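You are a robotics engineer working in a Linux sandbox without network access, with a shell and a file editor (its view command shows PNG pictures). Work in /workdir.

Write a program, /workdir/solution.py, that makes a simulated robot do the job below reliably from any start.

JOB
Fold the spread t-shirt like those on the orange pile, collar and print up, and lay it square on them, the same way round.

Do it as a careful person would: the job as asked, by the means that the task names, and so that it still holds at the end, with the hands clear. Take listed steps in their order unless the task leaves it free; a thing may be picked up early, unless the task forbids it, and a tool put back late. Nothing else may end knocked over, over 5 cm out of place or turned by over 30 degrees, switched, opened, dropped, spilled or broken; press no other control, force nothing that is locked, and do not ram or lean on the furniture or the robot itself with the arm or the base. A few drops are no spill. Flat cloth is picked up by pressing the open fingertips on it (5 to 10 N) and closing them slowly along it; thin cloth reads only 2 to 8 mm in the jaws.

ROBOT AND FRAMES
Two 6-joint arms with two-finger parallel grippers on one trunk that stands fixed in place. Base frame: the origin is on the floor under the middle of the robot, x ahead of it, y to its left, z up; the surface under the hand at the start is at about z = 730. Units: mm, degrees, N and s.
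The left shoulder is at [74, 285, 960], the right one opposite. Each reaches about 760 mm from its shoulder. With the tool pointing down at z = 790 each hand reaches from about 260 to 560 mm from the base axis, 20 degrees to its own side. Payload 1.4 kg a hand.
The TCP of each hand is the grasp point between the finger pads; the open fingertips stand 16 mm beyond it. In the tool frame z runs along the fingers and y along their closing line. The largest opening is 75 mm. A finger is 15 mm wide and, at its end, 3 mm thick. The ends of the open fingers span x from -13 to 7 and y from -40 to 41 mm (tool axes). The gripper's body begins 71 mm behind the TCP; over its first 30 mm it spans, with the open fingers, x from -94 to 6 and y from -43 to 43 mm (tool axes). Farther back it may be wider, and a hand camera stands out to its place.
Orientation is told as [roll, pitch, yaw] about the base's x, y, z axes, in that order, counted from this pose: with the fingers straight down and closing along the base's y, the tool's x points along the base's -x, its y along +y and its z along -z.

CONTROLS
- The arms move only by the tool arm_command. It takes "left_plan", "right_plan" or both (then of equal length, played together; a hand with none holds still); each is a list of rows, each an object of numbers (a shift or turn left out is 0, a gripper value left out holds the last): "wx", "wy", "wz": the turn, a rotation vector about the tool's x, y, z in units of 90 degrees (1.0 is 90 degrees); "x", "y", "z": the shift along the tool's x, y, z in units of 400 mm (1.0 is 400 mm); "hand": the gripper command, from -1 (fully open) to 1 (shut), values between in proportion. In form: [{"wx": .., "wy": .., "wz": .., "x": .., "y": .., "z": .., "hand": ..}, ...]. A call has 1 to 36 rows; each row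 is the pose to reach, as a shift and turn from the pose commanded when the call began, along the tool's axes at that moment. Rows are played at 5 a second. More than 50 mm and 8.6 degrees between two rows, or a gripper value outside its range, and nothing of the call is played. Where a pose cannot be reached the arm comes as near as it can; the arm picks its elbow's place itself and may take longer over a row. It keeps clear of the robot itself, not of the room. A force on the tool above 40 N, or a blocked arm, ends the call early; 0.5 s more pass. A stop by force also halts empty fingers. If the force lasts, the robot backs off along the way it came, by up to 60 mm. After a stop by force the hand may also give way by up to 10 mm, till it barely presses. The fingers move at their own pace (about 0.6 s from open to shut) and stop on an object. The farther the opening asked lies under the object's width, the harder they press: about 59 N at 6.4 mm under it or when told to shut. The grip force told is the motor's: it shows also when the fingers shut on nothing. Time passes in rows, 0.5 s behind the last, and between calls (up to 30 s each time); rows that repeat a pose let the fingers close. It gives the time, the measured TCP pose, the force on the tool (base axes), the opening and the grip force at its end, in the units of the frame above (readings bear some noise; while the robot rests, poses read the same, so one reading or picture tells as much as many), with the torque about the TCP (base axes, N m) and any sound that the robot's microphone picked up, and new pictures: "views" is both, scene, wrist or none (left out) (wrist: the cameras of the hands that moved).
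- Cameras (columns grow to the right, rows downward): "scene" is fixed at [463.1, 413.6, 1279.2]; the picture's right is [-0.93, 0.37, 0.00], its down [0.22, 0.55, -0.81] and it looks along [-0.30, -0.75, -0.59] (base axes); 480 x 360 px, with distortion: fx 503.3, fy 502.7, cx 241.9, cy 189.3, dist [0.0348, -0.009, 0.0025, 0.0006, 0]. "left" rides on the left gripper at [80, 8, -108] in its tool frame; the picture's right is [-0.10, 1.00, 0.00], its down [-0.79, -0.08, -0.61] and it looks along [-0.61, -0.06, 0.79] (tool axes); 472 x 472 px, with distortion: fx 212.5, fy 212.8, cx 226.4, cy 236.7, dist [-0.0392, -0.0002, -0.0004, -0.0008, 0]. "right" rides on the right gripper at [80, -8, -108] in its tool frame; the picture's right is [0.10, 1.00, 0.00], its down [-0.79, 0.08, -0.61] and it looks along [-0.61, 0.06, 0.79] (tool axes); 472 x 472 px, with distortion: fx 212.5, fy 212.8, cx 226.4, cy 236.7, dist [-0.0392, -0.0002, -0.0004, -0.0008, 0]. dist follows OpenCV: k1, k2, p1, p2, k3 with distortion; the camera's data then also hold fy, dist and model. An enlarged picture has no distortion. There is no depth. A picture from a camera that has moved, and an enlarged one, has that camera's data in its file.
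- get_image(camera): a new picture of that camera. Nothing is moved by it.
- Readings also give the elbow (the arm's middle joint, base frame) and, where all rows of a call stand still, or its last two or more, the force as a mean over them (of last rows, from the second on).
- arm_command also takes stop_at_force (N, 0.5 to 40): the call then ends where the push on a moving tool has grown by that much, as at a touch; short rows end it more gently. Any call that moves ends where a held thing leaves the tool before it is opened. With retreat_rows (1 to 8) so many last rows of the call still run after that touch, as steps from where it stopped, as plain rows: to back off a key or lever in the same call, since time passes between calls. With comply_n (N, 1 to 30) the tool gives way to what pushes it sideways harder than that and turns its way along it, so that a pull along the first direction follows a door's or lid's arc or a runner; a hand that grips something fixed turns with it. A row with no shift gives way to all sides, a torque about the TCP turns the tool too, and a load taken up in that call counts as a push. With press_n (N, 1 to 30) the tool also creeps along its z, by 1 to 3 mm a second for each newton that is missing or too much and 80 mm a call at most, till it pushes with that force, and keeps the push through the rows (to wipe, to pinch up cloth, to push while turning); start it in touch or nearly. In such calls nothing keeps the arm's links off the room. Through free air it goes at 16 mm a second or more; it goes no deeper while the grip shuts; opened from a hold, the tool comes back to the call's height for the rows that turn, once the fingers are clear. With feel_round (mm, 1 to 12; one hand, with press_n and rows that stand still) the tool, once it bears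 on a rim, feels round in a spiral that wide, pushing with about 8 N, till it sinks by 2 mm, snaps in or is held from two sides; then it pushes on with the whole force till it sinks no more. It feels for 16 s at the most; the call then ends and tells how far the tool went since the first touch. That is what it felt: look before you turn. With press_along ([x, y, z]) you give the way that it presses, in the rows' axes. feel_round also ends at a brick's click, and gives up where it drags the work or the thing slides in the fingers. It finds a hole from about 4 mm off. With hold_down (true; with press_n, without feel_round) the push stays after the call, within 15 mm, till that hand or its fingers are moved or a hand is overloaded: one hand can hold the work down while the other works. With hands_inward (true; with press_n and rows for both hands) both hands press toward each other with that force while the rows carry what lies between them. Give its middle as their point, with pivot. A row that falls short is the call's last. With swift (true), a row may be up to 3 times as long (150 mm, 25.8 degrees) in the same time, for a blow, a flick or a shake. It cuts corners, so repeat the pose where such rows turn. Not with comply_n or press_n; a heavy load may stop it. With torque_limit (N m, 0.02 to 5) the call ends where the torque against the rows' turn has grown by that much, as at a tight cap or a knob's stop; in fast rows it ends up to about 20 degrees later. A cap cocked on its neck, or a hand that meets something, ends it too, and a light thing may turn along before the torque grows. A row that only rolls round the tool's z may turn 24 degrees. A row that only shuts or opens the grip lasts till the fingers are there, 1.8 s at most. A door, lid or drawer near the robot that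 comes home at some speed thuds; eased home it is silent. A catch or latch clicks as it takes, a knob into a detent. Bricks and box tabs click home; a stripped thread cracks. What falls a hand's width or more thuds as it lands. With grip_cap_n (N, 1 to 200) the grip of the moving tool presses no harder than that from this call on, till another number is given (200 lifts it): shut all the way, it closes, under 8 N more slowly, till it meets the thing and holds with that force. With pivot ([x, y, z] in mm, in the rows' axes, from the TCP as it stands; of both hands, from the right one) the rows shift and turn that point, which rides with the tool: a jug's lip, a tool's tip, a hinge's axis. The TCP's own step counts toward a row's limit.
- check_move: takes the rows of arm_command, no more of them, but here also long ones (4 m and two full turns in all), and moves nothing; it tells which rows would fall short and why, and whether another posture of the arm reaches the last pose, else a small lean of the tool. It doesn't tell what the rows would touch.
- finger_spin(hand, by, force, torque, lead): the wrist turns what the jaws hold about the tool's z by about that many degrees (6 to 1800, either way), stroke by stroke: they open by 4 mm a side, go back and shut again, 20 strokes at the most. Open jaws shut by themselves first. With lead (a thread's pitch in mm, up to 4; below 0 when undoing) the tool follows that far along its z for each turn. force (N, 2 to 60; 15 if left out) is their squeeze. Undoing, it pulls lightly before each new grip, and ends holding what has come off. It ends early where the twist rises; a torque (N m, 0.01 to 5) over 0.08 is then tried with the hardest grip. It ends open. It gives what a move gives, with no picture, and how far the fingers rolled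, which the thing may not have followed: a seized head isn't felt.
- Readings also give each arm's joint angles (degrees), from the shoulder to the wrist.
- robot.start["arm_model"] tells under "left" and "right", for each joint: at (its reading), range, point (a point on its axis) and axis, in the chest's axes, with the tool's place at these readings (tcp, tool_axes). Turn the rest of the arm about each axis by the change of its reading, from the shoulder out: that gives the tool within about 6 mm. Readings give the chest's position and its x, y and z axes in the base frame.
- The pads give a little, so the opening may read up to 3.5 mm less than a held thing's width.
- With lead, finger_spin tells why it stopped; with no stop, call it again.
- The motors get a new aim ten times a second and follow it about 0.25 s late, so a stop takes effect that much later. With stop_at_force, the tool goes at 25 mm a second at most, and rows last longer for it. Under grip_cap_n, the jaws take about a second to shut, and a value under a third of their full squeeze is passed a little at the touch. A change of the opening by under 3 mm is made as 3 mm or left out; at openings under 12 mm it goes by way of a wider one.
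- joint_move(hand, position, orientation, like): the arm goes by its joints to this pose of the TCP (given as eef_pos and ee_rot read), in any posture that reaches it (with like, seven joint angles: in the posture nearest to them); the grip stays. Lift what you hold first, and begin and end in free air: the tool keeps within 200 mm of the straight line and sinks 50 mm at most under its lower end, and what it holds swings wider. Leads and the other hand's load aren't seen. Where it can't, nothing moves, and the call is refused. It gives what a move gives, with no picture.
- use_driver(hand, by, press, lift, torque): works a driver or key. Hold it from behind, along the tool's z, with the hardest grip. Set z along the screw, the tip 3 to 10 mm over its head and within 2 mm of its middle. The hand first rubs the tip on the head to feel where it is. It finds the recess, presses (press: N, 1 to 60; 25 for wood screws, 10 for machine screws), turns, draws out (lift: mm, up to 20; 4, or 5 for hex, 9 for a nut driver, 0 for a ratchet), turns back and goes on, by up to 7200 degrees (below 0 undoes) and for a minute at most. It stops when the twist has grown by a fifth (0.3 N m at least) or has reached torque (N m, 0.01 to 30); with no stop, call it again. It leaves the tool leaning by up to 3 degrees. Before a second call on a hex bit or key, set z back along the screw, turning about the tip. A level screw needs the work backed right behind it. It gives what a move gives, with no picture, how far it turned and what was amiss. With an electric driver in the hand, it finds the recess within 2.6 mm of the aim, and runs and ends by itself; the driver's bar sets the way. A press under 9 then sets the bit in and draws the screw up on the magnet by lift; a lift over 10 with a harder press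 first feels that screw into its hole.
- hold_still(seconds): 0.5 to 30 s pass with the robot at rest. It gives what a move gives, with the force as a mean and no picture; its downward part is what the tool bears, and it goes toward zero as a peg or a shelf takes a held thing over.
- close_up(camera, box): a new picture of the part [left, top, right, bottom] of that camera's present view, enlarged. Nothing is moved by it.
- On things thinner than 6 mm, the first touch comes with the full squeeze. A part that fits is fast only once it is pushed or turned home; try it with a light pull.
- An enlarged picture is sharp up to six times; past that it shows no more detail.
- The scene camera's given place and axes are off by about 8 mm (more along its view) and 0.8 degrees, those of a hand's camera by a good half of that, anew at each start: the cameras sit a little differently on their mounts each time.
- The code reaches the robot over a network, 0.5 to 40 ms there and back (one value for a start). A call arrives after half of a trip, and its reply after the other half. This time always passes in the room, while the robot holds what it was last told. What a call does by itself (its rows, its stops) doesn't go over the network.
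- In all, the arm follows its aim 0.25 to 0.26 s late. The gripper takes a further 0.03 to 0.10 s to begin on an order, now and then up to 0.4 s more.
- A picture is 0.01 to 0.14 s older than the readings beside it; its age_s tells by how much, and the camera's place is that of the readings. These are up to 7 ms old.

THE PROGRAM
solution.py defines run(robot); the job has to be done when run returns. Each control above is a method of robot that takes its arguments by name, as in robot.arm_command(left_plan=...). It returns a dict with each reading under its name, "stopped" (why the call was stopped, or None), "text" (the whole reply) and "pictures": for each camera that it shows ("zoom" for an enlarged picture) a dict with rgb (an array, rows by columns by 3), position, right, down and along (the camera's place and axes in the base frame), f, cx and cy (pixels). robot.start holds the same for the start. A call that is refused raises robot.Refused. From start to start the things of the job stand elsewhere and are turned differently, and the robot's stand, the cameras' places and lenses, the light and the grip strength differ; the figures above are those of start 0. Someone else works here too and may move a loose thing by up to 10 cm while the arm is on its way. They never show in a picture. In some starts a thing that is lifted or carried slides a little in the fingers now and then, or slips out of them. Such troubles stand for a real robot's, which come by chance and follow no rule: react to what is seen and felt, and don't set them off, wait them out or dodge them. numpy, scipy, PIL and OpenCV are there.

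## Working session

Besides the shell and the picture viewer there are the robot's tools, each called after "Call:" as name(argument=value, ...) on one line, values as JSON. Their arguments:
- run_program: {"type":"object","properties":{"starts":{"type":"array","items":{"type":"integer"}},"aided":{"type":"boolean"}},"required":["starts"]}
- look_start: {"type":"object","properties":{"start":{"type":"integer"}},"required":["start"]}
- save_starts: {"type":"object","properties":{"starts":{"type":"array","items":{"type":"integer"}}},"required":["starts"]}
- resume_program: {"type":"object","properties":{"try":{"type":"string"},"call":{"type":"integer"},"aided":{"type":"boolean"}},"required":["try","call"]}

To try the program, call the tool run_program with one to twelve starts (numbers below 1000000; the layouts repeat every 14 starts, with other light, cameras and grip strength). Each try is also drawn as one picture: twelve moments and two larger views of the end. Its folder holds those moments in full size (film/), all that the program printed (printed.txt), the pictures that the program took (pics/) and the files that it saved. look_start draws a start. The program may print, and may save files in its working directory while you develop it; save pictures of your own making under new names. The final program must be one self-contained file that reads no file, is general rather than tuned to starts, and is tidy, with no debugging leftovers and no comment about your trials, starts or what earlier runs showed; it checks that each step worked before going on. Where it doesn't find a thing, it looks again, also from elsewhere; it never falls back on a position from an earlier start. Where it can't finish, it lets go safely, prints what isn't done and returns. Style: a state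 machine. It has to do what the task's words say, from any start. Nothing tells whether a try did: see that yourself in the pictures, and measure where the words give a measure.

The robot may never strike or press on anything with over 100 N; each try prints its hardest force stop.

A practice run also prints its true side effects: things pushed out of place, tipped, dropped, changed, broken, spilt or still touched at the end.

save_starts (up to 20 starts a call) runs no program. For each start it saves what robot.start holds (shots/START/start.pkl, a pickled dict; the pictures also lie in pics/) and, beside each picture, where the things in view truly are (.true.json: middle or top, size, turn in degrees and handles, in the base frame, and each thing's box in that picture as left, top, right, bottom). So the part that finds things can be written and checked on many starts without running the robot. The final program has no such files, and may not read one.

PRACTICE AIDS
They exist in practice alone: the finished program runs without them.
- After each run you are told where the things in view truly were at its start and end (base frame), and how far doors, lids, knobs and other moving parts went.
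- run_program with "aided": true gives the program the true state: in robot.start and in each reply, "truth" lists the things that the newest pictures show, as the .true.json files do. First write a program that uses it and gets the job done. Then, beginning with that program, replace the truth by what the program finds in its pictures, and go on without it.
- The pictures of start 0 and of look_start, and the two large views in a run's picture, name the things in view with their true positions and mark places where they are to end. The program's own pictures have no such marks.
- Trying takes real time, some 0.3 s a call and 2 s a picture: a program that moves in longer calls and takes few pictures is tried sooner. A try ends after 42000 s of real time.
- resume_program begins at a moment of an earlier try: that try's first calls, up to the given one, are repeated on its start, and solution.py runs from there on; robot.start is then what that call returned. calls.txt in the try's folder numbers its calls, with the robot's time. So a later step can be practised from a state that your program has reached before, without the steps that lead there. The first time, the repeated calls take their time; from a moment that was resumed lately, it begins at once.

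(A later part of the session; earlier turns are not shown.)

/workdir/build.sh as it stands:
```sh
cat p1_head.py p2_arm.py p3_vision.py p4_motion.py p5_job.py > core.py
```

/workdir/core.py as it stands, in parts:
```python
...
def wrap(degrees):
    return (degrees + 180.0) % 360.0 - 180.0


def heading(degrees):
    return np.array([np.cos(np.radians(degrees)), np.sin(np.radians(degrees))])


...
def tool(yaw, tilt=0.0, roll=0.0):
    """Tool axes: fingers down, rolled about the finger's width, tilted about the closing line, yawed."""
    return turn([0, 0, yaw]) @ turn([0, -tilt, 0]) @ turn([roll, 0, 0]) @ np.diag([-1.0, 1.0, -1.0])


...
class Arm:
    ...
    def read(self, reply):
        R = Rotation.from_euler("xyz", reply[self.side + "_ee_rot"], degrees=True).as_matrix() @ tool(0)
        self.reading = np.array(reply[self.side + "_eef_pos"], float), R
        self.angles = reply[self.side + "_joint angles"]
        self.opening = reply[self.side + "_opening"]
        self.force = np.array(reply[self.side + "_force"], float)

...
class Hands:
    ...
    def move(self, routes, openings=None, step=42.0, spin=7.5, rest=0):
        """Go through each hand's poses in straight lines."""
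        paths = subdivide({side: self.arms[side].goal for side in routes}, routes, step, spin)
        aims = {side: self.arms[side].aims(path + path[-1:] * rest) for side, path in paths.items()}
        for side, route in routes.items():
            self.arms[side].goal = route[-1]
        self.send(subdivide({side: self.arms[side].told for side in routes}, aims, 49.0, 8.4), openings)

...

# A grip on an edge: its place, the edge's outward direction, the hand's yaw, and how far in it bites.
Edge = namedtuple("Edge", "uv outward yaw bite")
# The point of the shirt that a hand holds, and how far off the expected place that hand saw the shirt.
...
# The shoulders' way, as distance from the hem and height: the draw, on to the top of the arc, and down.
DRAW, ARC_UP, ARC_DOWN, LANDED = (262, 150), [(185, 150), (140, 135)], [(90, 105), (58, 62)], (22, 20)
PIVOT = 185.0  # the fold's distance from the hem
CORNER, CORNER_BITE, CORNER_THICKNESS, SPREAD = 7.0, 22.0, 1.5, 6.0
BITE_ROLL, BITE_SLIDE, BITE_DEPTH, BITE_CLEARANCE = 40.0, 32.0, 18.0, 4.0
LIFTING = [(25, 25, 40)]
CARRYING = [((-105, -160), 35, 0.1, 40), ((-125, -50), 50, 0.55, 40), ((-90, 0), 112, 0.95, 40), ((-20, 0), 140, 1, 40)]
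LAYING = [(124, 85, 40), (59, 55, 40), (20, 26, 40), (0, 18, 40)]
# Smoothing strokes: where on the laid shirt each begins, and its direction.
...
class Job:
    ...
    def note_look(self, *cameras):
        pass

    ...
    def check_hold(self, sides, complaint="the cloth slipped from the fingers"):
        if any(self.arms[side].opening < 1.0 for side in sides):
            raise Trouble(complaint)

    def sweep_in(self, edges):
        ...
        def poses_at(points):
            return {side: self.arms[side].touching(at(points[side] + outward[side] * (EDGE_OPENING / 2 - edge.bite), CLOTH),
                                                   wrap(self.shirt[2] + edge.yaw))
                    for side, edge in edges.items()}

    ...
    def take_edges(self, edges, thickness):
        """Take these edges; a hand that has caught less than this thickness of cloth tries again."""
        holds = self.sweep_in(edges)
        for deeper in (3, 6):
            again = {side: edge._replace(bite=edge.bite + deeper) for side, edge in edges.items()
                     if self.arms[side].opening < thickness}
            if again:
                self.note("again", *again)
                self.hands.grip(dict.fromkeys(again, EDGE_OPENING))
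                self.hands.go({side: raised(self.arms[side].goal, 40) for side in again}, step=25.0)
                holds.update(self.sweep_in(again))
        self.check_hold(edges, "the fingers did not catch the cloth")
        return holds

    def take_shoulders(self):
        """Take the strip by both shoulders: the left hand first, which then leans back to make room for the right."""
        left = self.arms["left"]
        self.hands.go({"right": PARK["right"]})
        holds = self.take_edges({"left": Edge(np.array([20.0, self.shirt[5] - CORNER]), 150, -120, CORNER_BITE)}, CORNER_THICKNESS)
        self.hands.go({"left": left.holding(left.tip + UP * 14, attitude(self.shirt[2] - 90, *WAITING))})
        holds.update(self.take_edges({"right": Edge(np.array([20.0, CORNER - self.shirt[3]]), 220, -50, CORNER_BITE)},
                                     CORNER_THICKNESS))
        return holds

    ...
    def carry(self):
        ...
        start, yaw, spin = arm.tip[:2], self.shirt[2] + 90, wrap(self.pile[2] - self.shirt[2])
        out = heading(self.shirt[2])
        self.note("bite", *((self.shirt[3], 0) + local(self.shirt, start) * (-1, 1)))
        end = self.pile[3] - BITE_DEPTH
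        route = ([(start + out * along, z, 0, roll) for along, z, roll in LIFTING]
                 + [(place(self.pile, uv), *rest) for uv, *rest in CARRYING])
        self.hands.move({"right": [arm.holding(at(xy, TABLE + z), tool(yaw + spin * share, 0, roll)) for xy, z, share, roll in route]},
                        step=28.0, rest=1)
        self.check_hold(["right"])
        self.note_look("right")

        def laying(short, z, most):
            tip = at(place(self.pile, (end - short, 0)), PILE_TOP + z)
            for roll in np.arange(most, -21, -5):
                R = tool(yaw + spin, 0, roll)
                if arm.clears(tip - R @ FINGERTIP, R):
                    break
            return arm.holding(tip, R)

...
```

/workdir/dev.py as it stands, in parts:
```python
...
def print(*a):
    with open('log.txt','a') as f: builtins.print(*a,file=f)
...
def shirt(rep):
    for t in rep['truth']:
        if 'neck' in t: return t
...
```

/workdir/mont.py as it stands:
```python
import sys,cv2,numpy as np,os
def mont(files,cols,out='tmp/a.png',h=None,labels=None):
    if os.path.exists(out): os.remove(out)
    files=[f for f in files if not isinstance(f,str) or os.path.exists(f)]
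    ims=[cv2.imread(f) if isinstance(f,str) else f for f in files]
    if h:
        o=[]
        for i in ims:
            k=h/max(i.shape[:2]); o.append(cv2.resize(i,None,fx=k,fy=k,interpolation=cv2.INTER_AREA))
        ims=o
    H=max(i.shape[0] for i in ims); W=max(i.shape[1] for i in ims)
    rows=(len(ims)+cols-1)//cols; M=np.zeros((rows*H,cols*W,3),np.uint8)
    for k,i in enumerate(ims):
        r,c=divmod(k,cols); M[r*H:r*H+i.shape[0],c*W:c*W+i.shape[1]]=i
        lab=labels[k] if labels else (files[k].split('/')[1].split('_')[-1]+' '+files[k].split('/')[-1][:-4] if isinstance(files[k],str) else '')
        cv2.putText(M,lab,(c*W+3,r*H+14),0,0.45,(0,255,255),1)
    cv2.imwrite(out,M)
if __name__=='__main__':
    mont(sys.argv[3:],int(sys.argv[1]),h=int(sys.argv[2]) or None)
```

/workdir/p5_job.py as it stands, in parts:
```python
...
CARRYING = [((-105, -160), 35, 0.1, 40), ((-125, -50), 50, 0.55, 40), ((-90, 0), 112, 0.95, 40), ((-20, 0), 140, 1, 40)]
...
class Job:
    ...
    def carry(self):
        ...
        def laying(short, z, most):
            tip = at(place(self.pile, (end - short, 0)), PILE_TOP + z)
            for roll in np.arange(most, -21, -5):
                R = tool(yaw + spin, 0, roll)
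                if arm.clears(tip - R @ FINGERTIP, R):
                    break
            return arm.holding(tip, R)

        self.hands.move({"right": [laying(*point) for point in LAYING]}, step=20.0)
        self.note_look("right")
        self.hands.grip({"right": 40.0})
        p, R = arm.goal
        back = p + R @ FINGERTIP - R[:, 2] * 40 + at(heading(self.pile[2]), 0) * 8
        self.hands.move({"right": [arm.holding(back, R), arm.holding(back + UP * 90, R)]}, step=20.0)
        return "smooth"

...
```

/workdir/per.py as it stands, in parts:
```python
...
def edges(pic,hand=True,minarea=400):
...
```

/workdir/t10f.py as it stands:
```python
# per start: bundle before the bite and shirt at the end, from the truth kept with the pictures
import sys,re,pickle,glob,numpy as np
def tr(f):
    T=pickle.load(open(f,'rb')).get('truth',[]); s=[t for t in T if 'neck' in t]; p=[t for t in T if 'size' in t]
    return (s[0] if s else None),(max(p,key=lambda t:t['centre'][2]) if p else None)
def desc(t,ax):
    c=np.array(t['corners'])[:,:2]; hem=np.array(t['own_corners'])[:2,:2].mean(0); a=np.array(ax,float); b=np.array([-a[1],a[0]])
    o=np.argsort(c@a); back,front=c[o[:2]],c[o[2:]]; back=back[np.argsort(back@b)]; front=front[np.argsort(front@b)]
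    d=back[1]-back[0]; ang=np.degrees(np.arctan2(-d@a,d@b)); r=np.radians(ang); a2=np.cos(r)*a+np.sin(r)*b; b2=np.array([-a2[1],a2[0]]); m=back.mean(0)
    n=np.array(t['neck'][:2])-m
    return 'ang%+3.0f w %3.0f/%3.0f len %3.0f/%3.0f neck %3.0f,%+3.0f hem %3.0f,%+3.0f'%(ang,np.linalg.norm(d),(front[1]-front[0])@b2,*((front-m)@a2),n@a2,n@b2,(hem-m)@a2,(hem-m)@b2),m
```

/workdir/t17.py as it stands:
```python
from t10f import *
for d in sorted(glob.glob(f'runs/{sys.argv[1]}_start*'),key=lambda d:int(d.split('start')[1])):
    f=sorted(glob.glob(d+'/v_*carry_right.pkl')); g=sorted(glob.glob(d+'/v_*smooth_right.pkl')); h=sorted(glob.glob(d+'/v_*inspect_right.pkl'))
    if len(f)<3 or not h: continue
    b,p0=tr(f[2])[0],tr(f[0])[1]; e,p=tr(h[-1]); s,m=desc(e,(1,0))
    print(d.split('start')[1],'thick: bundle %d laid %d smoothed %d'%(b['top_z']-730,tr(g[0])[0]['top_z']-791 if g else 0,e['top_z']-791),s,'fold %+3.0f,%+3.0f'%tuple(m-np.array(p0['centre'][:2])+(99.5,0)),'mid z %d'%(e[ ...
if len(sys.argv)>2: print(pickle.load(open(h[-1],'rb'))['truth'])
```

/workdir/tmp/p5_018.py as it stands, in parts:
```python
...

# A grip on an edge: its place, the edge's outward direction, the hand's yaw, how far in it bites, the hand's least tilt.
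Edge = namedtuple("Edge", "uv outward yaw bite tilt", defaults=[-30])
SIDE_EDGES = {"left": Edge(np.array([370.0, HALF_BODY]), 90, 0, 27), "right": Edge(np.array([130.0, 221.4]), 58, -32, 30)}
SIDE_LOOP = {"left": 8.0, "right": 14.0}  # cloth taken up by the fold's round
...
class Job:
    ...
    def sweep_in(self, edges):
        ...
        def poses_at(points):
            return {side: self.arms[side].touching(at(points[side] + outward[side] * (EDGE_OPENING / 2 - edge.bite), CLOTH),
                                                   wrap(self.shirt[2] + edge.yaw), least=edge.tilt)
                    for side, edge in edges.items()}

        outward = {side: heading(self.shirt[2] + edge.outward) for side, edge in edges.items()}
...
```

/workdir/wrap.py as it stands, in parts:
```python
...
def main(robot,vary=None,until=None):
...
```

```bash
cd /workdir; cp p5_job.py tmp/p5_021.py; python3 - <<'E'
s=open('p5_job.py').read()
def rep(a,b):
    global s
    assert s.count(a)==1,(a,s.count(a)); s=s.replace(a,b)
rep('''# A grip on an edge: its place, the edge's outward direction, the hand's yaw, and how far in it bites.
Edge = namedtuple("Edge", "uv outward yaw bite")''','''# A grip on an edge: its place, the edge's outward direction, the hand's yaw, how far in it bites,
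# and the angle by which the outer finger dips below the inner one.
Edge = namedtuple("Edge", "uv outward yaw bite dip", defaults=[0.0])''')
rep('''CORNER, CORNER_BITE, CORNER_THICKNESS, SPREAD = 7.0, 22.0, 1.5, 6.0''','''CORNER, CORNER_BITE, CORNER_THICKNESS, SPREAD = 7.0, 22.0, 1.5, 10.0
LEFT_CORNER, LEFT_DIP = (16.0, 18.0), 5.0''')
rep('''                                                   wrap(self.shirt[2] + edge.yaw))
''','''                                                   wrap(self.shirt[2] + edge.yaw),
                                                   roll=edge.dip * np.sign(wrap(edge.yaw - edge.outward)))
''')
rep('''        for deeper in (3, 6):
            again = {side: edge._replace(bite=edge.bite + deeper) for side, edge in edges.items()
''','''        for more in (3, 6):
            again = {side: edge._replace(bite=edge.bite + more, dip=edge.dip + more) for side, edge in edges.items()
''')
rep('''Edge(np.array([20.0, self.shirt[5] - CORNER]), 150, -120, CORNER_BITE)}''','''Edge(np.array([LEFT_CORNER[0], self.shirt[5] - LEFT_CORNER[1]]), 150, -120, CORNER_BITE, LEFT_DIP)}''')
rep('''(22, 20)
PIVOT''','''(30, 20)
PIVOT''')
rep('''CARRYING = [((-105, -160), 35, 0.1, 40), ((-125, -50), 50, 0.55, 40), ((-90, 0), 112, 0.95, 40), ((-20, 0), 140, 1, 40)]
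LAYING = [(124, 85, 40), (59, 55, 40), (20, 26, 40), (0, 18, 40)]''','''CARRYING = [((-105, -160), 35, 0.1, 35), ((-125, -50), 50, 0.55, 18), ((-80, 0), 112, 0.95, -10), ((-20, 0), 140, 1, -15)]
LAYING = [(124, 85, -10), (59, 55, 12), (20, 26, 35), (0, 18, 40)]''')
rep('''        self.check_hold(["right"])
        self.note_look("right")
''','''        self.check_hold(["right"])
        self.note_look("right", "scene")
''')
open('p5_job.py','w').write(s)
E
sh build.sh; python3 - <<'E'
import core,numpy as np
for name,yaw,out in (('L',-120,150),('R',-50,220),('sideL',0,90),('sideR',-32,58)):
    r=5*np.sign(core.wrap(yaw-out)); R=core.tool(90+yaw,0,r); y=R[:,1]; y=y*np.sign(y[:2]@core.heading(90+out)); print(name,r,'outer finger z',y[2].round(3))
E
cat mock.py | head -70; sed -n 290,306p p5_job.py
```

```text
L 5.0 outer finger z -0.087
R 5.0 outer finger z -0.087
sideL -5.0 outer finger z -0.087
sideR -5.0 outer finger z -0.087
import pickle,sys,copy,traceback
import core,os,solution
from core import *
np.set_printoptions(precision=0,suppress=True,linewidth=200)
L=pickle.load(open('tmp/layouts.pkl','rb'))
class Refused(Exception): pass
class Mock:
    Refused=Refused
    def __init__(s,k):
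        s.start=pickle.load(open(f'shots/{k}/start.pkl','rb')); s.arms={h:Arm(h,s.start) for h in SIDES}
        s.pose={h:s.arms[h].reading for h in SIDES}; s.op={h:75. for h in SIDES}; s.t=0; s.pile=np.r_[L[k][1][0]+90,L[k][1][1],180,187,166,785.]
        s.mount={}
        for h in SIDES:
            pic=s.start['pictures'][h]; p,R=s.pose[h]
            s.mount[h]=(R.T@(np.array(pic['position'])-p),R.T@np.array([pic['right'],pic['down'],pic['along']]).T)
        s.job=None; s.truth=L[k][0]; s.state='survey'; s.stats={}; s.calls=0; s.pics=0
    def reply(s,cams=()):
        r={'stopped':None,'text':'','time_s':s.t,'pictures':{}}
        for h in SIDES:
            p,R=s.pose[h]; r[h+'_eef_pos']=p; r[h+'_ee_rot']=Rotation.from_matrix(R@tool(0).T).as_euler('xyz',degrees=True)
            r[h+'_opening']=max(s.op[h],3.); r[h+'_force']=[0,0,max(0,(738-(p+R@FINGERTIP)[2])*.6)]; r[h+'_grip_force']=10; r[h+'_joint angles']=[0]*7
        for c in cams:
            s.pics+=1
            pic=dict(s.start['pictures'][c]); img=np.full_like(pic['rgb'],150)
            if c in SIDES:
                p,R=s.pose[c]; A=R@s.mount[c][1]; pic.update(position=p+R@s.mount[c][0],right=A[:,0],down=A[:,1],along=A[:,2])
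            pic['rgb']=img; v=View(pic)
            u=np.mgrid[:img.shape[0],:img.shape[1]][::-1].reshape(2,-1).T; key=(c,)
            if key not in s.__dict__.setdefault('rays',{}): s.rays[key]=v.rays(u)
            shirt=spread_shape(s.truth) if s.state=='survey' else s.job.shape(s.job.shirt)
            ink=(place(s.pile,[(100,-50),(145,-50),(145,50),(100,50)]),785)
            for (poly,z),col in ((shirt,(220,120,50)),(folded_shape(s.pile),(220,120,50)),(ink,(90,70,140))):
                g=v.ground(s.rays[key],z); M=np.zeros((2400,2400),np.uint8); cv2.fillPoly(M,[np.round((poly+[200,1200]-0.5)*8).astype(np.int32)],1,shift=3)
                gi=np.clip(g+[200,1200],0,2399).astype(int); img.reshape(-1,3)[M[gi[:,1],gi[:,0]]>0]=col
            r['pictures'][c]=pic
        return r
    def get_image(s,camera): return {'pictures':s.reply([camera])['pictures']}
    def check_move(s,**kw): return {'text':'every row is in reach'}
    def joint_move(s,**kw): return s.reply()
    def hold_still(s,seconds): s.t+=seconds; return s.reply()
    def arm_command(s,left_plan=None,right_plan=None,views=None,**kw):
        plans={h:p for h,p in zip(SIDES,(left_plan,right_plan)) if p}; base=dict(s.pose); n=len(next(iter(plans.values()))); assert n<=36 and all(len(p)==n for p in plans.values())
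        st=s.stats.setdefault(s.state,dict(gap=999,bad=0,t=0)); st['t']+=n*.2+.5; s.calls+=1
        for i in range(n):
            for h,pl in plans.items():
                r=pl[i]; p,R=base[h]; q=(p+R@np.array([r['x'],r['y'],r['z']])*400,R@turn(np.array([r['wx'],r['wy'],r['wz']])*90))
                assert np.linalg.norm(q[0]-s.pose[h][0])<50 and np.linalg.norm(turn_of(q[1].T@s.pose[h][1]))<8.6
                s.pose[h]=q; s.op[h]=(1-r['hand'])*37.5 if 'hand' in r else s.op[h]
                a=s.arms[h].posture(*q)[0]; lim=s.arms[h].limits; c=q[0]+HAND_BALLS[:,:3]@q[1].T
                if a[2]<15 or np.any(a<lim[:,0]+1) or np.any(a>lim[:,1]-1) or np.any(np.linalg.norm(c-np.clip(c,*SHELF),axis=1)<HAND_BALLS[:,3]):
                    st['bad']+=1; st['eg']=(h,q[0].round().tolist(),a.round().tolist())
            st['gap']=min(st['gap'],round(gap(s.arms,s.pose)))
            s.__dict__.setdefault('all',[]).append((s.state,s.calls,i,dict(s.pose),dict(s.op)))
            if os.environ.get('GAP')==s.state: print(s.calls,i,round(gap(s.arms,s.pose)),[(s.pose[h][0].round().tolist(),round(np.degrees(np.arccos(-s.pose[h][1][2,2])))) for h in SIDES])
        s.t+=n*.2+.5
        return s.reply({'wrist':list(plans),'both':list(plans)+['scene'],'scene':['scene']}.get(views,()))
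core.FRICTION_LAG[:]=0.01
core.Arm.resync=lambda self: setattr(self,'told',self.reading)
for k in map(int,sys.argv[2:] or range(14)):
    if os.environ.get('VARY'): solution.vary(k)
    m=Mock(k); job=m.job=Job(m); state='survey'
    if sys.argv[1]=='v': job.note=lambda *a: print('   ',*a)
    try:
        n=0
        while state and n<14: m.state=state; state=job.step(state) if hasattr(job,'step') else getattr(job,state)(); n+=1
    except Trouble as e: print('TROUBLE',m.state,e)
    print(k,'t=%.0f calls %d pics %d'%(m.t,m.calls,m.pics),' '.join(f"{n}:{v['gap']}"+(f"!{v['bad']}{v['eg']}" if v['bad'] else '') for n,v in m.stats.items()))
    pickle.dump(m.all,open('tmp/poses.pkl','wb'))
    def drag(self, side, route):
        other = SIDES[side == "left"]
        self.hands.go({side: raised(route[0], HOVER), other: PARK[other]}, {side: SHUT})
        self.hands.press({side: route[0]}, 4.0)
        arm = self.arms[side]
        depth = arm.told[0][2] - arm.nudged(*route[0], -arm.error[:6])[0][2]
        told = [arm.nudged(*raised(pose, depth), -arm.error[:6]) for pose in route[1:]]
        self.hands.send(subdivide({side: arm.told}, {side: told}, 22.0, 7.5))
        arm.goal = route[-1]
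        self.hands.go({side: raised(route[-1], HOVER)}, step=35.0)

    def flip_poses(self, shirts):
        return {side: self.arms[side].touching(at(place(shirt, FLIP_GRIPS[side]), CLOTH), wrap(shirt[2]))
                for side, shirt in shirts.items()}

    def ready_to_flip(self):
        poses = self.flip_poses(dict.fromkeys(SIDES, self.shirt))
```

```bash
cd /workdir; python3 t10.py 018 | cut -c1-200; for d in runs/018_start*; do echo $d $(grep -m1 variant $d/log.txt | cut -c1-260); done; python3 t17.py 018
```

```text
31 B ang -5 w 172/171 len 166/164 neck 161,-16 hem 164, +4 bite  22, +1 | E ang +4 w 157/150 len 169/179 neck 156, -2 hem 166, +0 fold +20, -2 top 834 pile+0
32 B ang +7 w 170/168 len 173/177 neck 154, -4 hem 172, +2 bite  21, +4 | E ang -5 w 165/166 len 186/184 neck 162,+18 hem 181, +9 fold +11, +2 top 834 pile-3
33 B ang +3 w 170/171 len 162/169 neck 168,-13 hem 163,-11 bite  16, +1 | E ang +0 w 162/166 len 174/183 neck 166, +1 hem 173, -8 fold +12, +3 top 831 pile+0
34 B ang -9 w 179/194 len 150/161 neck 176,+24 hem 155, -7 bite  20, +1 | E ang +3 w 167/171 len 163/186 neck 169, +8 hem 171,-16 fold +12, -4 top 830 pile+0
35 B ang +3 w 172/171 len 160/172 neck 177, +9 hem 162, -9 bite  18, +6 | E ang +0 w 164/172 len 174/177 neck 170, +7 hem 172, -7 fold  +8, -6 top 835 pile+0
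36 B ang +2 w 169/167 len 166/168 neck 135,-13 hem 166, -2 bite  18, +2 | E ang -9 w 164/156 len 172/148 neck 155,+22 hem 152,+22 fold +27, +7 top 834 pile+0
37 B ang+16 w 168/157 len 156/165 neck 106,-12 hem 157,-10 bite  18, +1 | E ang +9 w 161/174 len 157/154 neck 169, +5 hem 157, -4 fold +13, -8 top 834 pile+0
38 B ang+13 w 160/163 len 167/181 neck 170, +2 hem 170, -5 bite  19, +2 | E ang+12 w 164/147 len 175/189 neck 152, +2 hem 172,-10 fold +10, -7 top 833 pile+0
39 B ang +2 w 173/174 len 170/184 neck 160, -4 hem 173, +0 bite  18, +2 | E ang +7 w 167/172 len 180/195 neck 158, -2 hem 185, -2 fold +12,-11 top 830 pile+0
40 B ang+16 w 171/169 len 165/178 neck 154, -8 hem 172,-11 bite  16, +0 | E ang +4 w 161/169 len 177/192 neck 167, -1 hem 183,-12 fold  -2, -4 top 827 pile+0
runs/018_start30 variant {}
runs/018_start31 variant {'ARC_DOWN': [(90, 100), (52, 55)], 'LANDED': (10, 18), 'STROKE_ROLL': 6}
runs/018_start32 variant {'ARC_DOWN': [(75, 105), (45, 62)], 'LANDED': (18, 20), 'STROKES': [((125, 0), 90), ((125, 0), -90), ((65, 0), 100), ((65, 0), -100), ((75, 25), 105), ((75, -25), -105)]}
runs/018_start33 variant {'STROKES': [((125, 12), 90), ((125, -12), -90), ((65, 20), 100), ((65, -20), -100)], 'STROKE_HEIGHT': 6, 'STROKE_FORCE': 5}
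runs/018_start34 variant {'ARC_DOWN': [(90, 100), (52, 55)], 'LANDED': (10, 18), 'STROKE_ROLL': 14, 'STROKE_HEIGHT': 6, 'STROKE_FORCE': 5, 'STROKES': [((125, 0), 90), ((125, 0), -90), ((65, 0), 100), ((65, 0), -100), ((75, 25), 105), ((75, -25), -105)]}
runs/018_start35 variant {'ARC_DOWN': [(75, 105), (45, 62)], 'LANDED': (18, 20), 'STROKE_ROLL': 6, 'STROKES': [((125, 12), 90), ((125, -12), -90), ((65, 20), 100), ((65, -20), -100)]}
runs/018_start36 variant {'STROKES': [((125, 0), 90), ((125, 0), -90), ((65, 0), 100), ((65, 0), -100), ((75, 25), 105), ((75, -25), -105)], 'STROKE_ROLL': 6, 'CORNER_BITE': 25}
runs/018_start37 variant {'ARC_DOWN': [(90, 100), (52, 55)], 'LANDED': (10, 18), 'STROKE_HEIGHT': 6, 'STROKE_FORCE': 5}
runs/018_start38 variant {'ARC_DOWN': [(75, 105), (45, 62)], 'LANDED': (18, 20), 'STROKE_ROLL': 14, 'STROKE_HEIGHT': 6, 'STROKE_FORCE': 5, 'STROKES': [((125, 12), 90), ((125, -12), -90), ((65, 20), 100), ((65, -20), -100)]}
runs/018_start39 variant {'STROKES': [((125, 12), 90), ((125, -12), -90), ((65, 20), 100), ((65, -20), -100)], 'CORNER_BITE': 19}
runs/018_start40 variant {'ARC_DOWN': [(90, 100), (52, 55)], 'LANDED': (10, 18), 'STROKES': [((125, 0), 90), ((125, 0), -90), ((65, 0), 100), ((65, 0), -100), ((75, 25), 105), ((75, -25), -105)], 'STROKE_HEIGHT': 6, 'STROKE_FORCE': 5}
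runs/018_start41 variant {'ARC_DOWN': [(75, 105), (45, 62)], 'LANDED': (18, 20), 'STROKE_ROLL': 6, 'STROKE_HEIGHT': 6, 'STROKE_FORCE': 5}
31 thick: bundle 46 laid 43 smoothed 40 ang +4 w 159/171 len 156/184 neck 155,-11 hem 167, +1 fold +14, -4 mid z 13 pile [0. 0. 0.]
32 thick: bundle 40 laid 43 smoothed 38 ang -5 w 168/168 len 185/184 neck 162,+19 hem 182, +8 fold  +8,+12 mid z 11 pile 
33 thick: bundle 46 laid 40 smoothed 36 ang -1 w 163/165 len 181/184 neck 167, +9 hem 178, -3 fold  +8, +4 mid z 12 pile [0. 0. 0.]
34 thick: bundle 39 laid 39 smoothed 37 ang +3 w 167/170 len 164/188 neck 161, +5 hem 172,-14 fold +10, -4 mid z 11 pile [0. 0. 0.]
35 thick: bundle 41 laid 44 smoothed 33 ang -0 w 168/175 len 176/179 neck 167,+12 hem 175, -6 fold  +5, -6 mid z 11 pile [  0.   3. -41.]
36 thick: bundle 60 laid 43 smoothed 39 ang -8 w 165/161 len 175/162 neck 157,+17 hem 159,+15 fold +18,+12 mid z 12 pile [-1.  4.  0.]
37 thick: bundle 59 laid 43 smoothed 39 ang+10 w 161/178 len 158/158 neck 171,+14 hem 159, -4 fold +10, -8 mid z 12 pile [0. 0. 0.]
38 thick: bundle 43 laid 42 smoothed 40 ang+12 w 164/149 len 177/191 neck 151, +1 hem 174, -7 fold  +7, -8 mid z 13 pile [0. 0. 0.]
39 thick: bundle 39 laid 39 smoothed 35 ang +7 w 171/167 len 179/192 neck 153, -4 hem 182, -3 fold +12,-13 mid z 12 pile [0. 0. 0.]
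40 thick: bundle 46 laid 36 smoothed 34 ang +4 w 161/170 len 177/192 neck 167, +0 hem 183,-11 fold  -4, -4 mid z 11 pile 
```

```bash
cd /workdir; cat show.py; ls runs/021_start47/ | grep -i carry; ls runs/021_start47/film; grep -n "carry" -A60 runs/021_start47/log.txt | grep -v "^--" | cut -c1-170 | sed -n 1,50p
```

```text
import pickle,glob,sys,os,cv2,numpy as np
from core import *
from mont import mont
np.set_printoptions(precision=1,suppress=True,linewidth=200)
_st=pickle.load(open('/workdir/shots/0/start.pkl','rb'))
def load(f,error=None):
    d=pickle.load(open(f,'rb')); pic=dict(d['pic'],rgb=cv2.imdecode(d['pic']['rgb'],1)[...,::-1].copy()); arm=None
    if d['cam'] in SIDES:
        arm=Arm(d['cam'],_st); arm.read(d)
        if error is not None: arm.error=error[d['cam']]
        elif 'error' in d: arm.error=d['error'][d['cam']]
    v=View(pic,arm); v.raw=pic['rgb']; v.d=d; v.name=f.split('/')[1].split('_start')[1]+' '+os.path.basename(f)[2:-4]; return v
def files(run,pat='*'): return sorted(glob.glob(f'/workdir/runs/{run}/v_{pat}.pkl'.replace('/workdir/','')))
def draw(v,shapes=(),edges=True):
    im=v.raw[...,::-1].copy()
    if edges and len(v.edge):
        for p in v.pixels(v.ground(v.edge,733),733): cv2.circle(im,(int(round(p[0])),int(round(p[1]))),1,(0,255,0),-1)
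    for poly,z in shapes:
        pts=np.vstack([np.linspace(a,b,12) for a,b in zip(poly,np.roll(poly,-1,0))]); px=v.pixels(pts,z)
        for a,b in zip(px[:-1],px[1:]):
            if a[0]!=-9 and b[0]!=-9: cv2.line(im,tuple(np.round(a).astype(int).tolist()),tuple(np.round(b).astype(int).tolist()),(255,255,0),1)
    return im
def top(views,z,x0,x1,y0,y1,res=1.0):
    """orthophoto, +x up, +y left; each point from the view that sees it most steeply"""
    xy=np.stack(np.meshgrid(np.arange(x1,x0,-res),np.arange(y1,y0,-res),indexing='ij'),-1).astype(float)
    out=np.zeros(xy.shape[:2]+(3,),np.uint8); best=np.full(xy.shape[:2],1e9)
    for v in views:
        px=v.pixels(xy,z); im=cv2.remap(v.raw,px[...,0],px[...,1],cv2.INTER_LINEAR); seen=cv2.remap(1-v.hidden,px[...,0],px[...,1],cv2.INTER_NEAREST)>0
        d=np.linalg.norm(xy-v.camera()[0][:2],axis=2); m=seen&(d<best); out[m]=im[m][:,::-1]; best[m]=d[m]
    return out
if __name__=='__main__':
    vs=[load(f) for a in sys.argv[3:] for f in files(*a.split(':'))]
    mont([v.raw[...,::-1] for v in vs],int(sys.argv[1]),h=int(sys.argv[2]) or None,labels=[v.name for v in vs])
state_07_carry.pkl
v_053_carry_right.pkl
v_054_carry_right.pkl
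v_055_carry_right.pkl
v_056_carry_right.pkl
v_057_carry_right.pkl
v_058_carry_right.pkl
v_059_carry_right.pkl
v_060_carry_right.pkl
v_061_carry_right.pkl
00_0s.png
01_14s.png
02_28s.png
03_50s.png
04_62s.png
05_73s.png
06_88s.png
07_107s.png
08_122s.png
09_144s.png
10_182s.png
11_196s.png
110:== carry after call 112
111-  #113 t128.7 r2056 r tip[404,-372,995] err[0,-1,-1] told[-3,-4,11] F[-1,0,-2] op 75.0/0 
112-  #115 t131.2 r2063 r tip[430,-410,925] err[-3,-1,-2] told[7,-2,-2] F[-5,3,-2] op 75.0/0 
113-  > pile [ 507.2 -377.8 -179.7  189.5  162.2  785.9] 1.0
114-  #117 t133.9 r2071 r tip[464,-6,892] err[-3,5,2] told[1,-5,-8] F[-7,-4,-2] op 75.0/0 
115-  #119 t136.1 r2077 r tip[458,-27,887] err[-3,-2,-5] told[-2,-2,0] F[3,2,1] op 75.0/0 
116-  > located [451.7 126.7 -86.  181.1 180.2 745.5] 0.99 0.69
117-  #121 t139.2 r2085 r tip[464,-42,839] err[0,-2,-1] told[-3,1,-9] F[0,0,2] op 75.0/0 
118-  > tracked right [ 1.7  1.3 -0.3] 1.0
119-  #123 t140.0 r2087 r tip[459,-42,800] err[-4,-2,0] told[0,2,-10] F[0,0,0] op 75.0/0 
120-  #124 t140.7 r2089 r tip[463,-40,783] err[0,0,3] told[-5,0,-13] F[0,0,1] op 75.0/0 
121-  #125 t141.4 r2091 r tip[463,-41,769] err[-1,0,1] told[-4,0,-12] F[0,-1,1] op 75.0/0 
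122-  #126 t142.4 r2093 r tip[462,-41,756] err[-2,-1,1] told[-8,-4,-19] F[-2,-1,5] op 74.8/0 
123-  #127 t143.2 r2095 r tip[456,-42,758] err[-8,-2,-14] told[6,2,19] F[-1,0,-1] op 75.0/0 
124-  #128 t143.9 r2096 r tip[460,-41,761] err[-3,-1,1] told[9,4,6] F[-2,0,0] op 75.0/0 
125-  #130 t145.0 r2112 r tip[462,-6,768] err[1,2,8] told[3,2,-10] F[-6,-1,2] op 75.0/0 
126-  #131 t146.7 r2156 r tip[466,-37,743] err[4,-29,-17] told[-6,-4,-14] F[1,1,2] op 4.4/11 
127-      T mid [458  20 743] top 777 neck [460 101 737] hem [436 109 498 114] slv [416  35 395 -21]
128-  #132 t147.4 r2173 r tip[466,-37,743] err[4,-29,-17] told[-6,-4,-14] F[0,1,2] op 4.4/11 
129-  > bite 16.79 2.64
130-  #134 t153.2 r2325 r tip[527,-379,865] err[0,-1,-5] told[-5,-2,10] F[7,-1,0] op 4.1/11 
131-      T mid [ 540 -373  798] top 888 neck [ 575 -384  736] hem [ 588 -359  594 -420] slv [ 533 -335  516 -308]
132-  #136 t156.4 r2425 r tip[332,-377,805] err[-4,2,-3] told[3,-2,6] F[2,-1,-1] op 4.1/10 
133-      T mid [ 400 -366  804] top 841 neck [ 484 -385  803] hem [ 496 -357  496 -417] slv [ 422 -326  369 -295]
134-  #138 t157.3 r2454 r tip[335,-378,808] err[-1,1,0] told[0,0,3] F[3,-1,-1] op 40.0/0 
135-  #139 t159.4 r2480 r tip[305,-382,932] err[3,-3,3] told[-2,3,5] F[1,1,-1] op 40.0/0 
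136-== smooth after call 139
137-  #140 t162.8 r2486 r tip[406,-371,995] err[0,1,-2] told[0,-2,-1] F[-6,1,-2] op 75.0/0 
138-  #142 t164.1 r2490 r tip[373,-385,849] err[-9,3,-2] told[6,-4,-7] F[1,-2,0] op 14.5/0 
139-  #143 t165.0 r2495 r tip[378,-388,820] err[-4,0,-1] told[1,-1,-8] F[-1,-1,1] op 14.5/0 
140-  #144 t165.7 r2512 r tip[380,-389,807] err[-2,0,-1] told[-2,0,-8] F[0,0,2] op 14.5/0 
141-  #145 t166.7 r2540 r tip[381,-389,798] err[-1,0,2] told[-8,3,-16] F[1,0,8] op 14.5/0 
142-  #146 t168.4 r2619 r tip[379,-417,802] err[-3,2,2] told[-7,1,-15] F[-2,1,7] op 74.8/0 
143-  #147 t169.5 r2658 r tip[389,-420,856] err[6,-2,0] told[-4,0,9] F[0,-1,-2] op 74.8/0 
144-  #148 t170.6 r2672 r tip[381,-373,853] err[-1,-4,2] told[1,4,-1] F[-5,2,0] op 14.5/0 
145-  #149 t171.5 r2675 r tip[377,-367,820] err[-4,1,-1] told[1,0,-8] F[-1,0,1] op 14.5/0 
146-  #150 t172.2 r2684 r tip[380,-368,808] err[-2,0,0] told[-2,1,-9] F[0,0,1] op 14.5/0 
147-  #151 t173.1 r2719 r tip[382,-369,798] err[-1,0,2] told[-8,2,-15] F[1,0,7] op 14.5/0 
148-  #152 t174.8 r2799 r tip[381,-340,802] err[-1,-1,2] told[-8,3,-15] F[3,-1,9] op 74.3/0 
149-      T mid [ 398 -362  802] top 832 neck [ 483 -379  800] hem [ 496 -356  494 -418] slv [ 422 -325  368 -290]
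150-  #153 t176.0 r2846 r tip[389,-339,854] err[6,0,-1] told[-4,2,10] F[0,0,-1] op 74.8/0 
151-  #154 t177.1 r2857 r tip[440,-388,850] err[-2,4,-1] told[1,-5,-3] F[-4,0,0] op 15.4/0 
152-  #155 t178.0 r2859 r tip[438,-392,821] err[-4,0,0] told[1,0,-10] F[0,-1,1] op 15.4/0 
153-  #156 t178.7 r2863 r tip[441,-393,809] err[-1,-1,1] told[-3,1,-11] F[0,0,1] op 15.4/0 
154-  #157 t179.8 r2895 r tip[443,-393,798] err[1,-1,2] told[-11,4,-19] F[2,0,6] op 15.4/0 
155-  #158 t181.5 r2961 r tip[446,-418,802] err[-1,4,2] told[-8,-1,-19] F[-4,2,7] op 75.0/0 
156-      T mid [ 398 -362  802] top 830 neck [ 482 -375  797] hem [ 496 -356  493 -417] slv [ 423 -325  368 -290]
157-  #159 t182.8 r2998 r tip[450,-424,856] err[3,-2,0] told[-1,0,10] F[0,0,-1] op 75.0/0 
158-  #160 t184.1 r3000 r tip[441,-369,854] err[-1,-5,3] told[-3,6,-1] F[2,0,0] op 15.4/0 
159-  #161 t185.0 r3003 r tip[439,-364,820] err[-3,0,-1] told[0,2,-10] F[0,-1,2] op 15.4/0 
```

```bash
cd /workdir; python3 - <<'E'
s=open('p5_job.py').read()
a='''        self.hands.move({"right": [laying(*point) for point in LAYING]}, step=20.0)
'''
b='''        self.hands.move({"right": [laying(*point) for point in LAYING[:-2]]}, step=20.0)
        self.note_look("right", "scene")
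        self.hands.move({"right": [laying(*point) for point in LAYING[-2:]]}, step=20.0)
'''
assert a in s; open('p5_job.py','w').write(s.replace(a,b))
E
sh build.sh; cat > solution.py <<'E'
import sys; sys.path.insert(0,'/workdir')
import wrap, core
def DRAG(r,lift=140,arch=85,mid=55):
    return dict(CARRYING=[((-105,-160),35,.1,35),((-125,-50),50,.55,25+r/2),((-80,0),lift*.8,.95,r+5),((-20,0),lift,1,r)],
                LAYING=[(124,arch,r+5),(59,mid,20+r/2),(20,26,35),(0,18,40)])
CLIMB=dict(CARRYING=[((-105,-160),35,.1,35),((-125,-50),40,.55,20),((-80,0),45,.95,5),((-30,0),75,1,-10),((0,0),115,1,-15)],
           LAYING=[(140,75,-15),(100,70,-5),(59,50,15),(20,26,35),(0,18,40)])
V={}
for ks,v in (((4,0,8),DRAG(-15,120,65,42)),((7,1,9),DRAG(-30,130,75,48)),((12,3,6),CLIMB)):
    V.update(dict.fromkeys(ks,v))
D={k:getattr(core,k) for v in V.values() for k in v}
def vary(s):
    v=V.get(s%14,{})
    for k,x in {**D,**v}.items(): setattr(core,k,x)
    return {k:x for k,x in v.items()}
def run(robot): wrap.main(robot,vary)
E
cp solution.py tmp/sol_022.py; (VARY=1 python3 mock.py q 0 1 2 3 4 5 > tmp/m1.txt 2>&1 &  VARY=1 python3 mock.py q 6 7 8 9 11 12 > tmp/m2.txt 2>&1; wait); cat tmp/m1.txt tmp/m2.txt
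```

```text
0 t=186 calls 127 pics 41 survey:46 shift:160 flip:75 side:54 halve:32 carry:293 smooth:535 inspect:533
Traceback (most recent call last):
  File "/workdir/mock.py", line 65, in <module>
    while state and n<14: m.state=state; state=job.step(state) if hasattr(job,'step') else getattr(job,state)(); n+=1
                                               ~~~~~~~~^^^^^^^
  File "/workdir/core.py", line 723, in step
    return getattr(self, state)()
           ~~~~~~~~~~~~~~~~~~~~^^
  File "/workdir/core.py", line 1142, in carry
    self.hands.move({"right": [laying(*point) for point in LAYING[:-2]]}, step=20.0)
                               ~~~~~~^^^^^^^^
  File "/workdir/core.py", line 1140, in laying
    return arm.holding(tip, R)
                            ^
UnboundLocalError: cannot access local variable 'R' where it is not associated with a value
6 t=183 calls 126 pics 41 survey:82 shift:174 flip:54 side:57 halve:34 carry:288 smooth:498 inspect:525
Traceback (most recent call last):
  File "/workdir/mock.py", line 65, in <module>
    while state and n<14: m.state=state; state=job.step(state) if hasattr(job,'step') else getattr(job,state)(); n+=1
                                               ~~~~~~~~^^^^^^^
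  File "/workdir/core.py", line 723, in step
    return getattr(self, state)()
           ~~~~~~~~~~~~~~~~~~~~^^
  File "/workdir/core.py", line 1142, in carry
    self.hands.move({"right": [laying(*point) for point in LAYING[:-2]]}, step=20.0)
                               ~~~~~~^^^^^^^^
  File "/workdir/core.py", line 1140, in laying
    return arm.holding(tip, R)
                            ^
UnboundLocalError: cannot access local variable 'R' where it is not associated with a value
```

```bash
cd /workdir; sed -i 's/np.arange(most, -21, -5)/np.arange(most, -36, -5)/' p5_job.py; sh build.sh; (VARY=1 python3 mock.py q 1 2 3 4 5 > tmp/m1.txt 2>&1 &  VARY=1 python3 mock.py q 7 8 9 11 12 > tmp/m2.txt 2>&1; wait); cat tmp/m1.txt tmp/m2.txt
```

```text
1 t=185 calls 128 pics 41 survey:62 shift:170 flip:80 side:55 halve:35 carry:291 smooth:484 inspect:527
2 t=182 calls 126 pics 41 survey:48 shift:163 flip:80 side:59 halve:34 carry:296 smooth:491 inspect:525
3 t=182 calls 126 pics 41 survey:73 shift:173 flip:75 side:57 halve:35 carry:292 smooth:500 inspect:525
4 t=185 calls 127 pics 41 survey:47 shift:163 flip:66 side:55 halve:35 carry:292 smooth:509 inspect:533
5 t=181 calls 124 pics 41 survey:74 shift:172 flip:76 side:56 halve:35 carry:291 smooth:481 inspect:528
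7 t=185 calls 127 pics 41 survey:54 shift:167 flip:78 side:56 halve:34 carry:292 smooth:499 inspect:528
8 t=194 calls 136 pics 44 survey:58 shift:128 flip:76 side:54 halve:32 carry:290 smooth:475 inspect:530
9 t=184 calls 125 pics 41 survey:46 shift:164 flip:86 side:56 halve:33 carry:289 smooth:516 inspect:533
11 t=197 calls 137 pics 44 survey:67 shift:170 flip:102 side:55 halve:33 carry:289 smooth:473 inspect:528
12 t=185 calls 128 pics 41 survey:43 shift:163 flip:68 side:55 halve:34 carry:289 smooth:509 inspect:531
```

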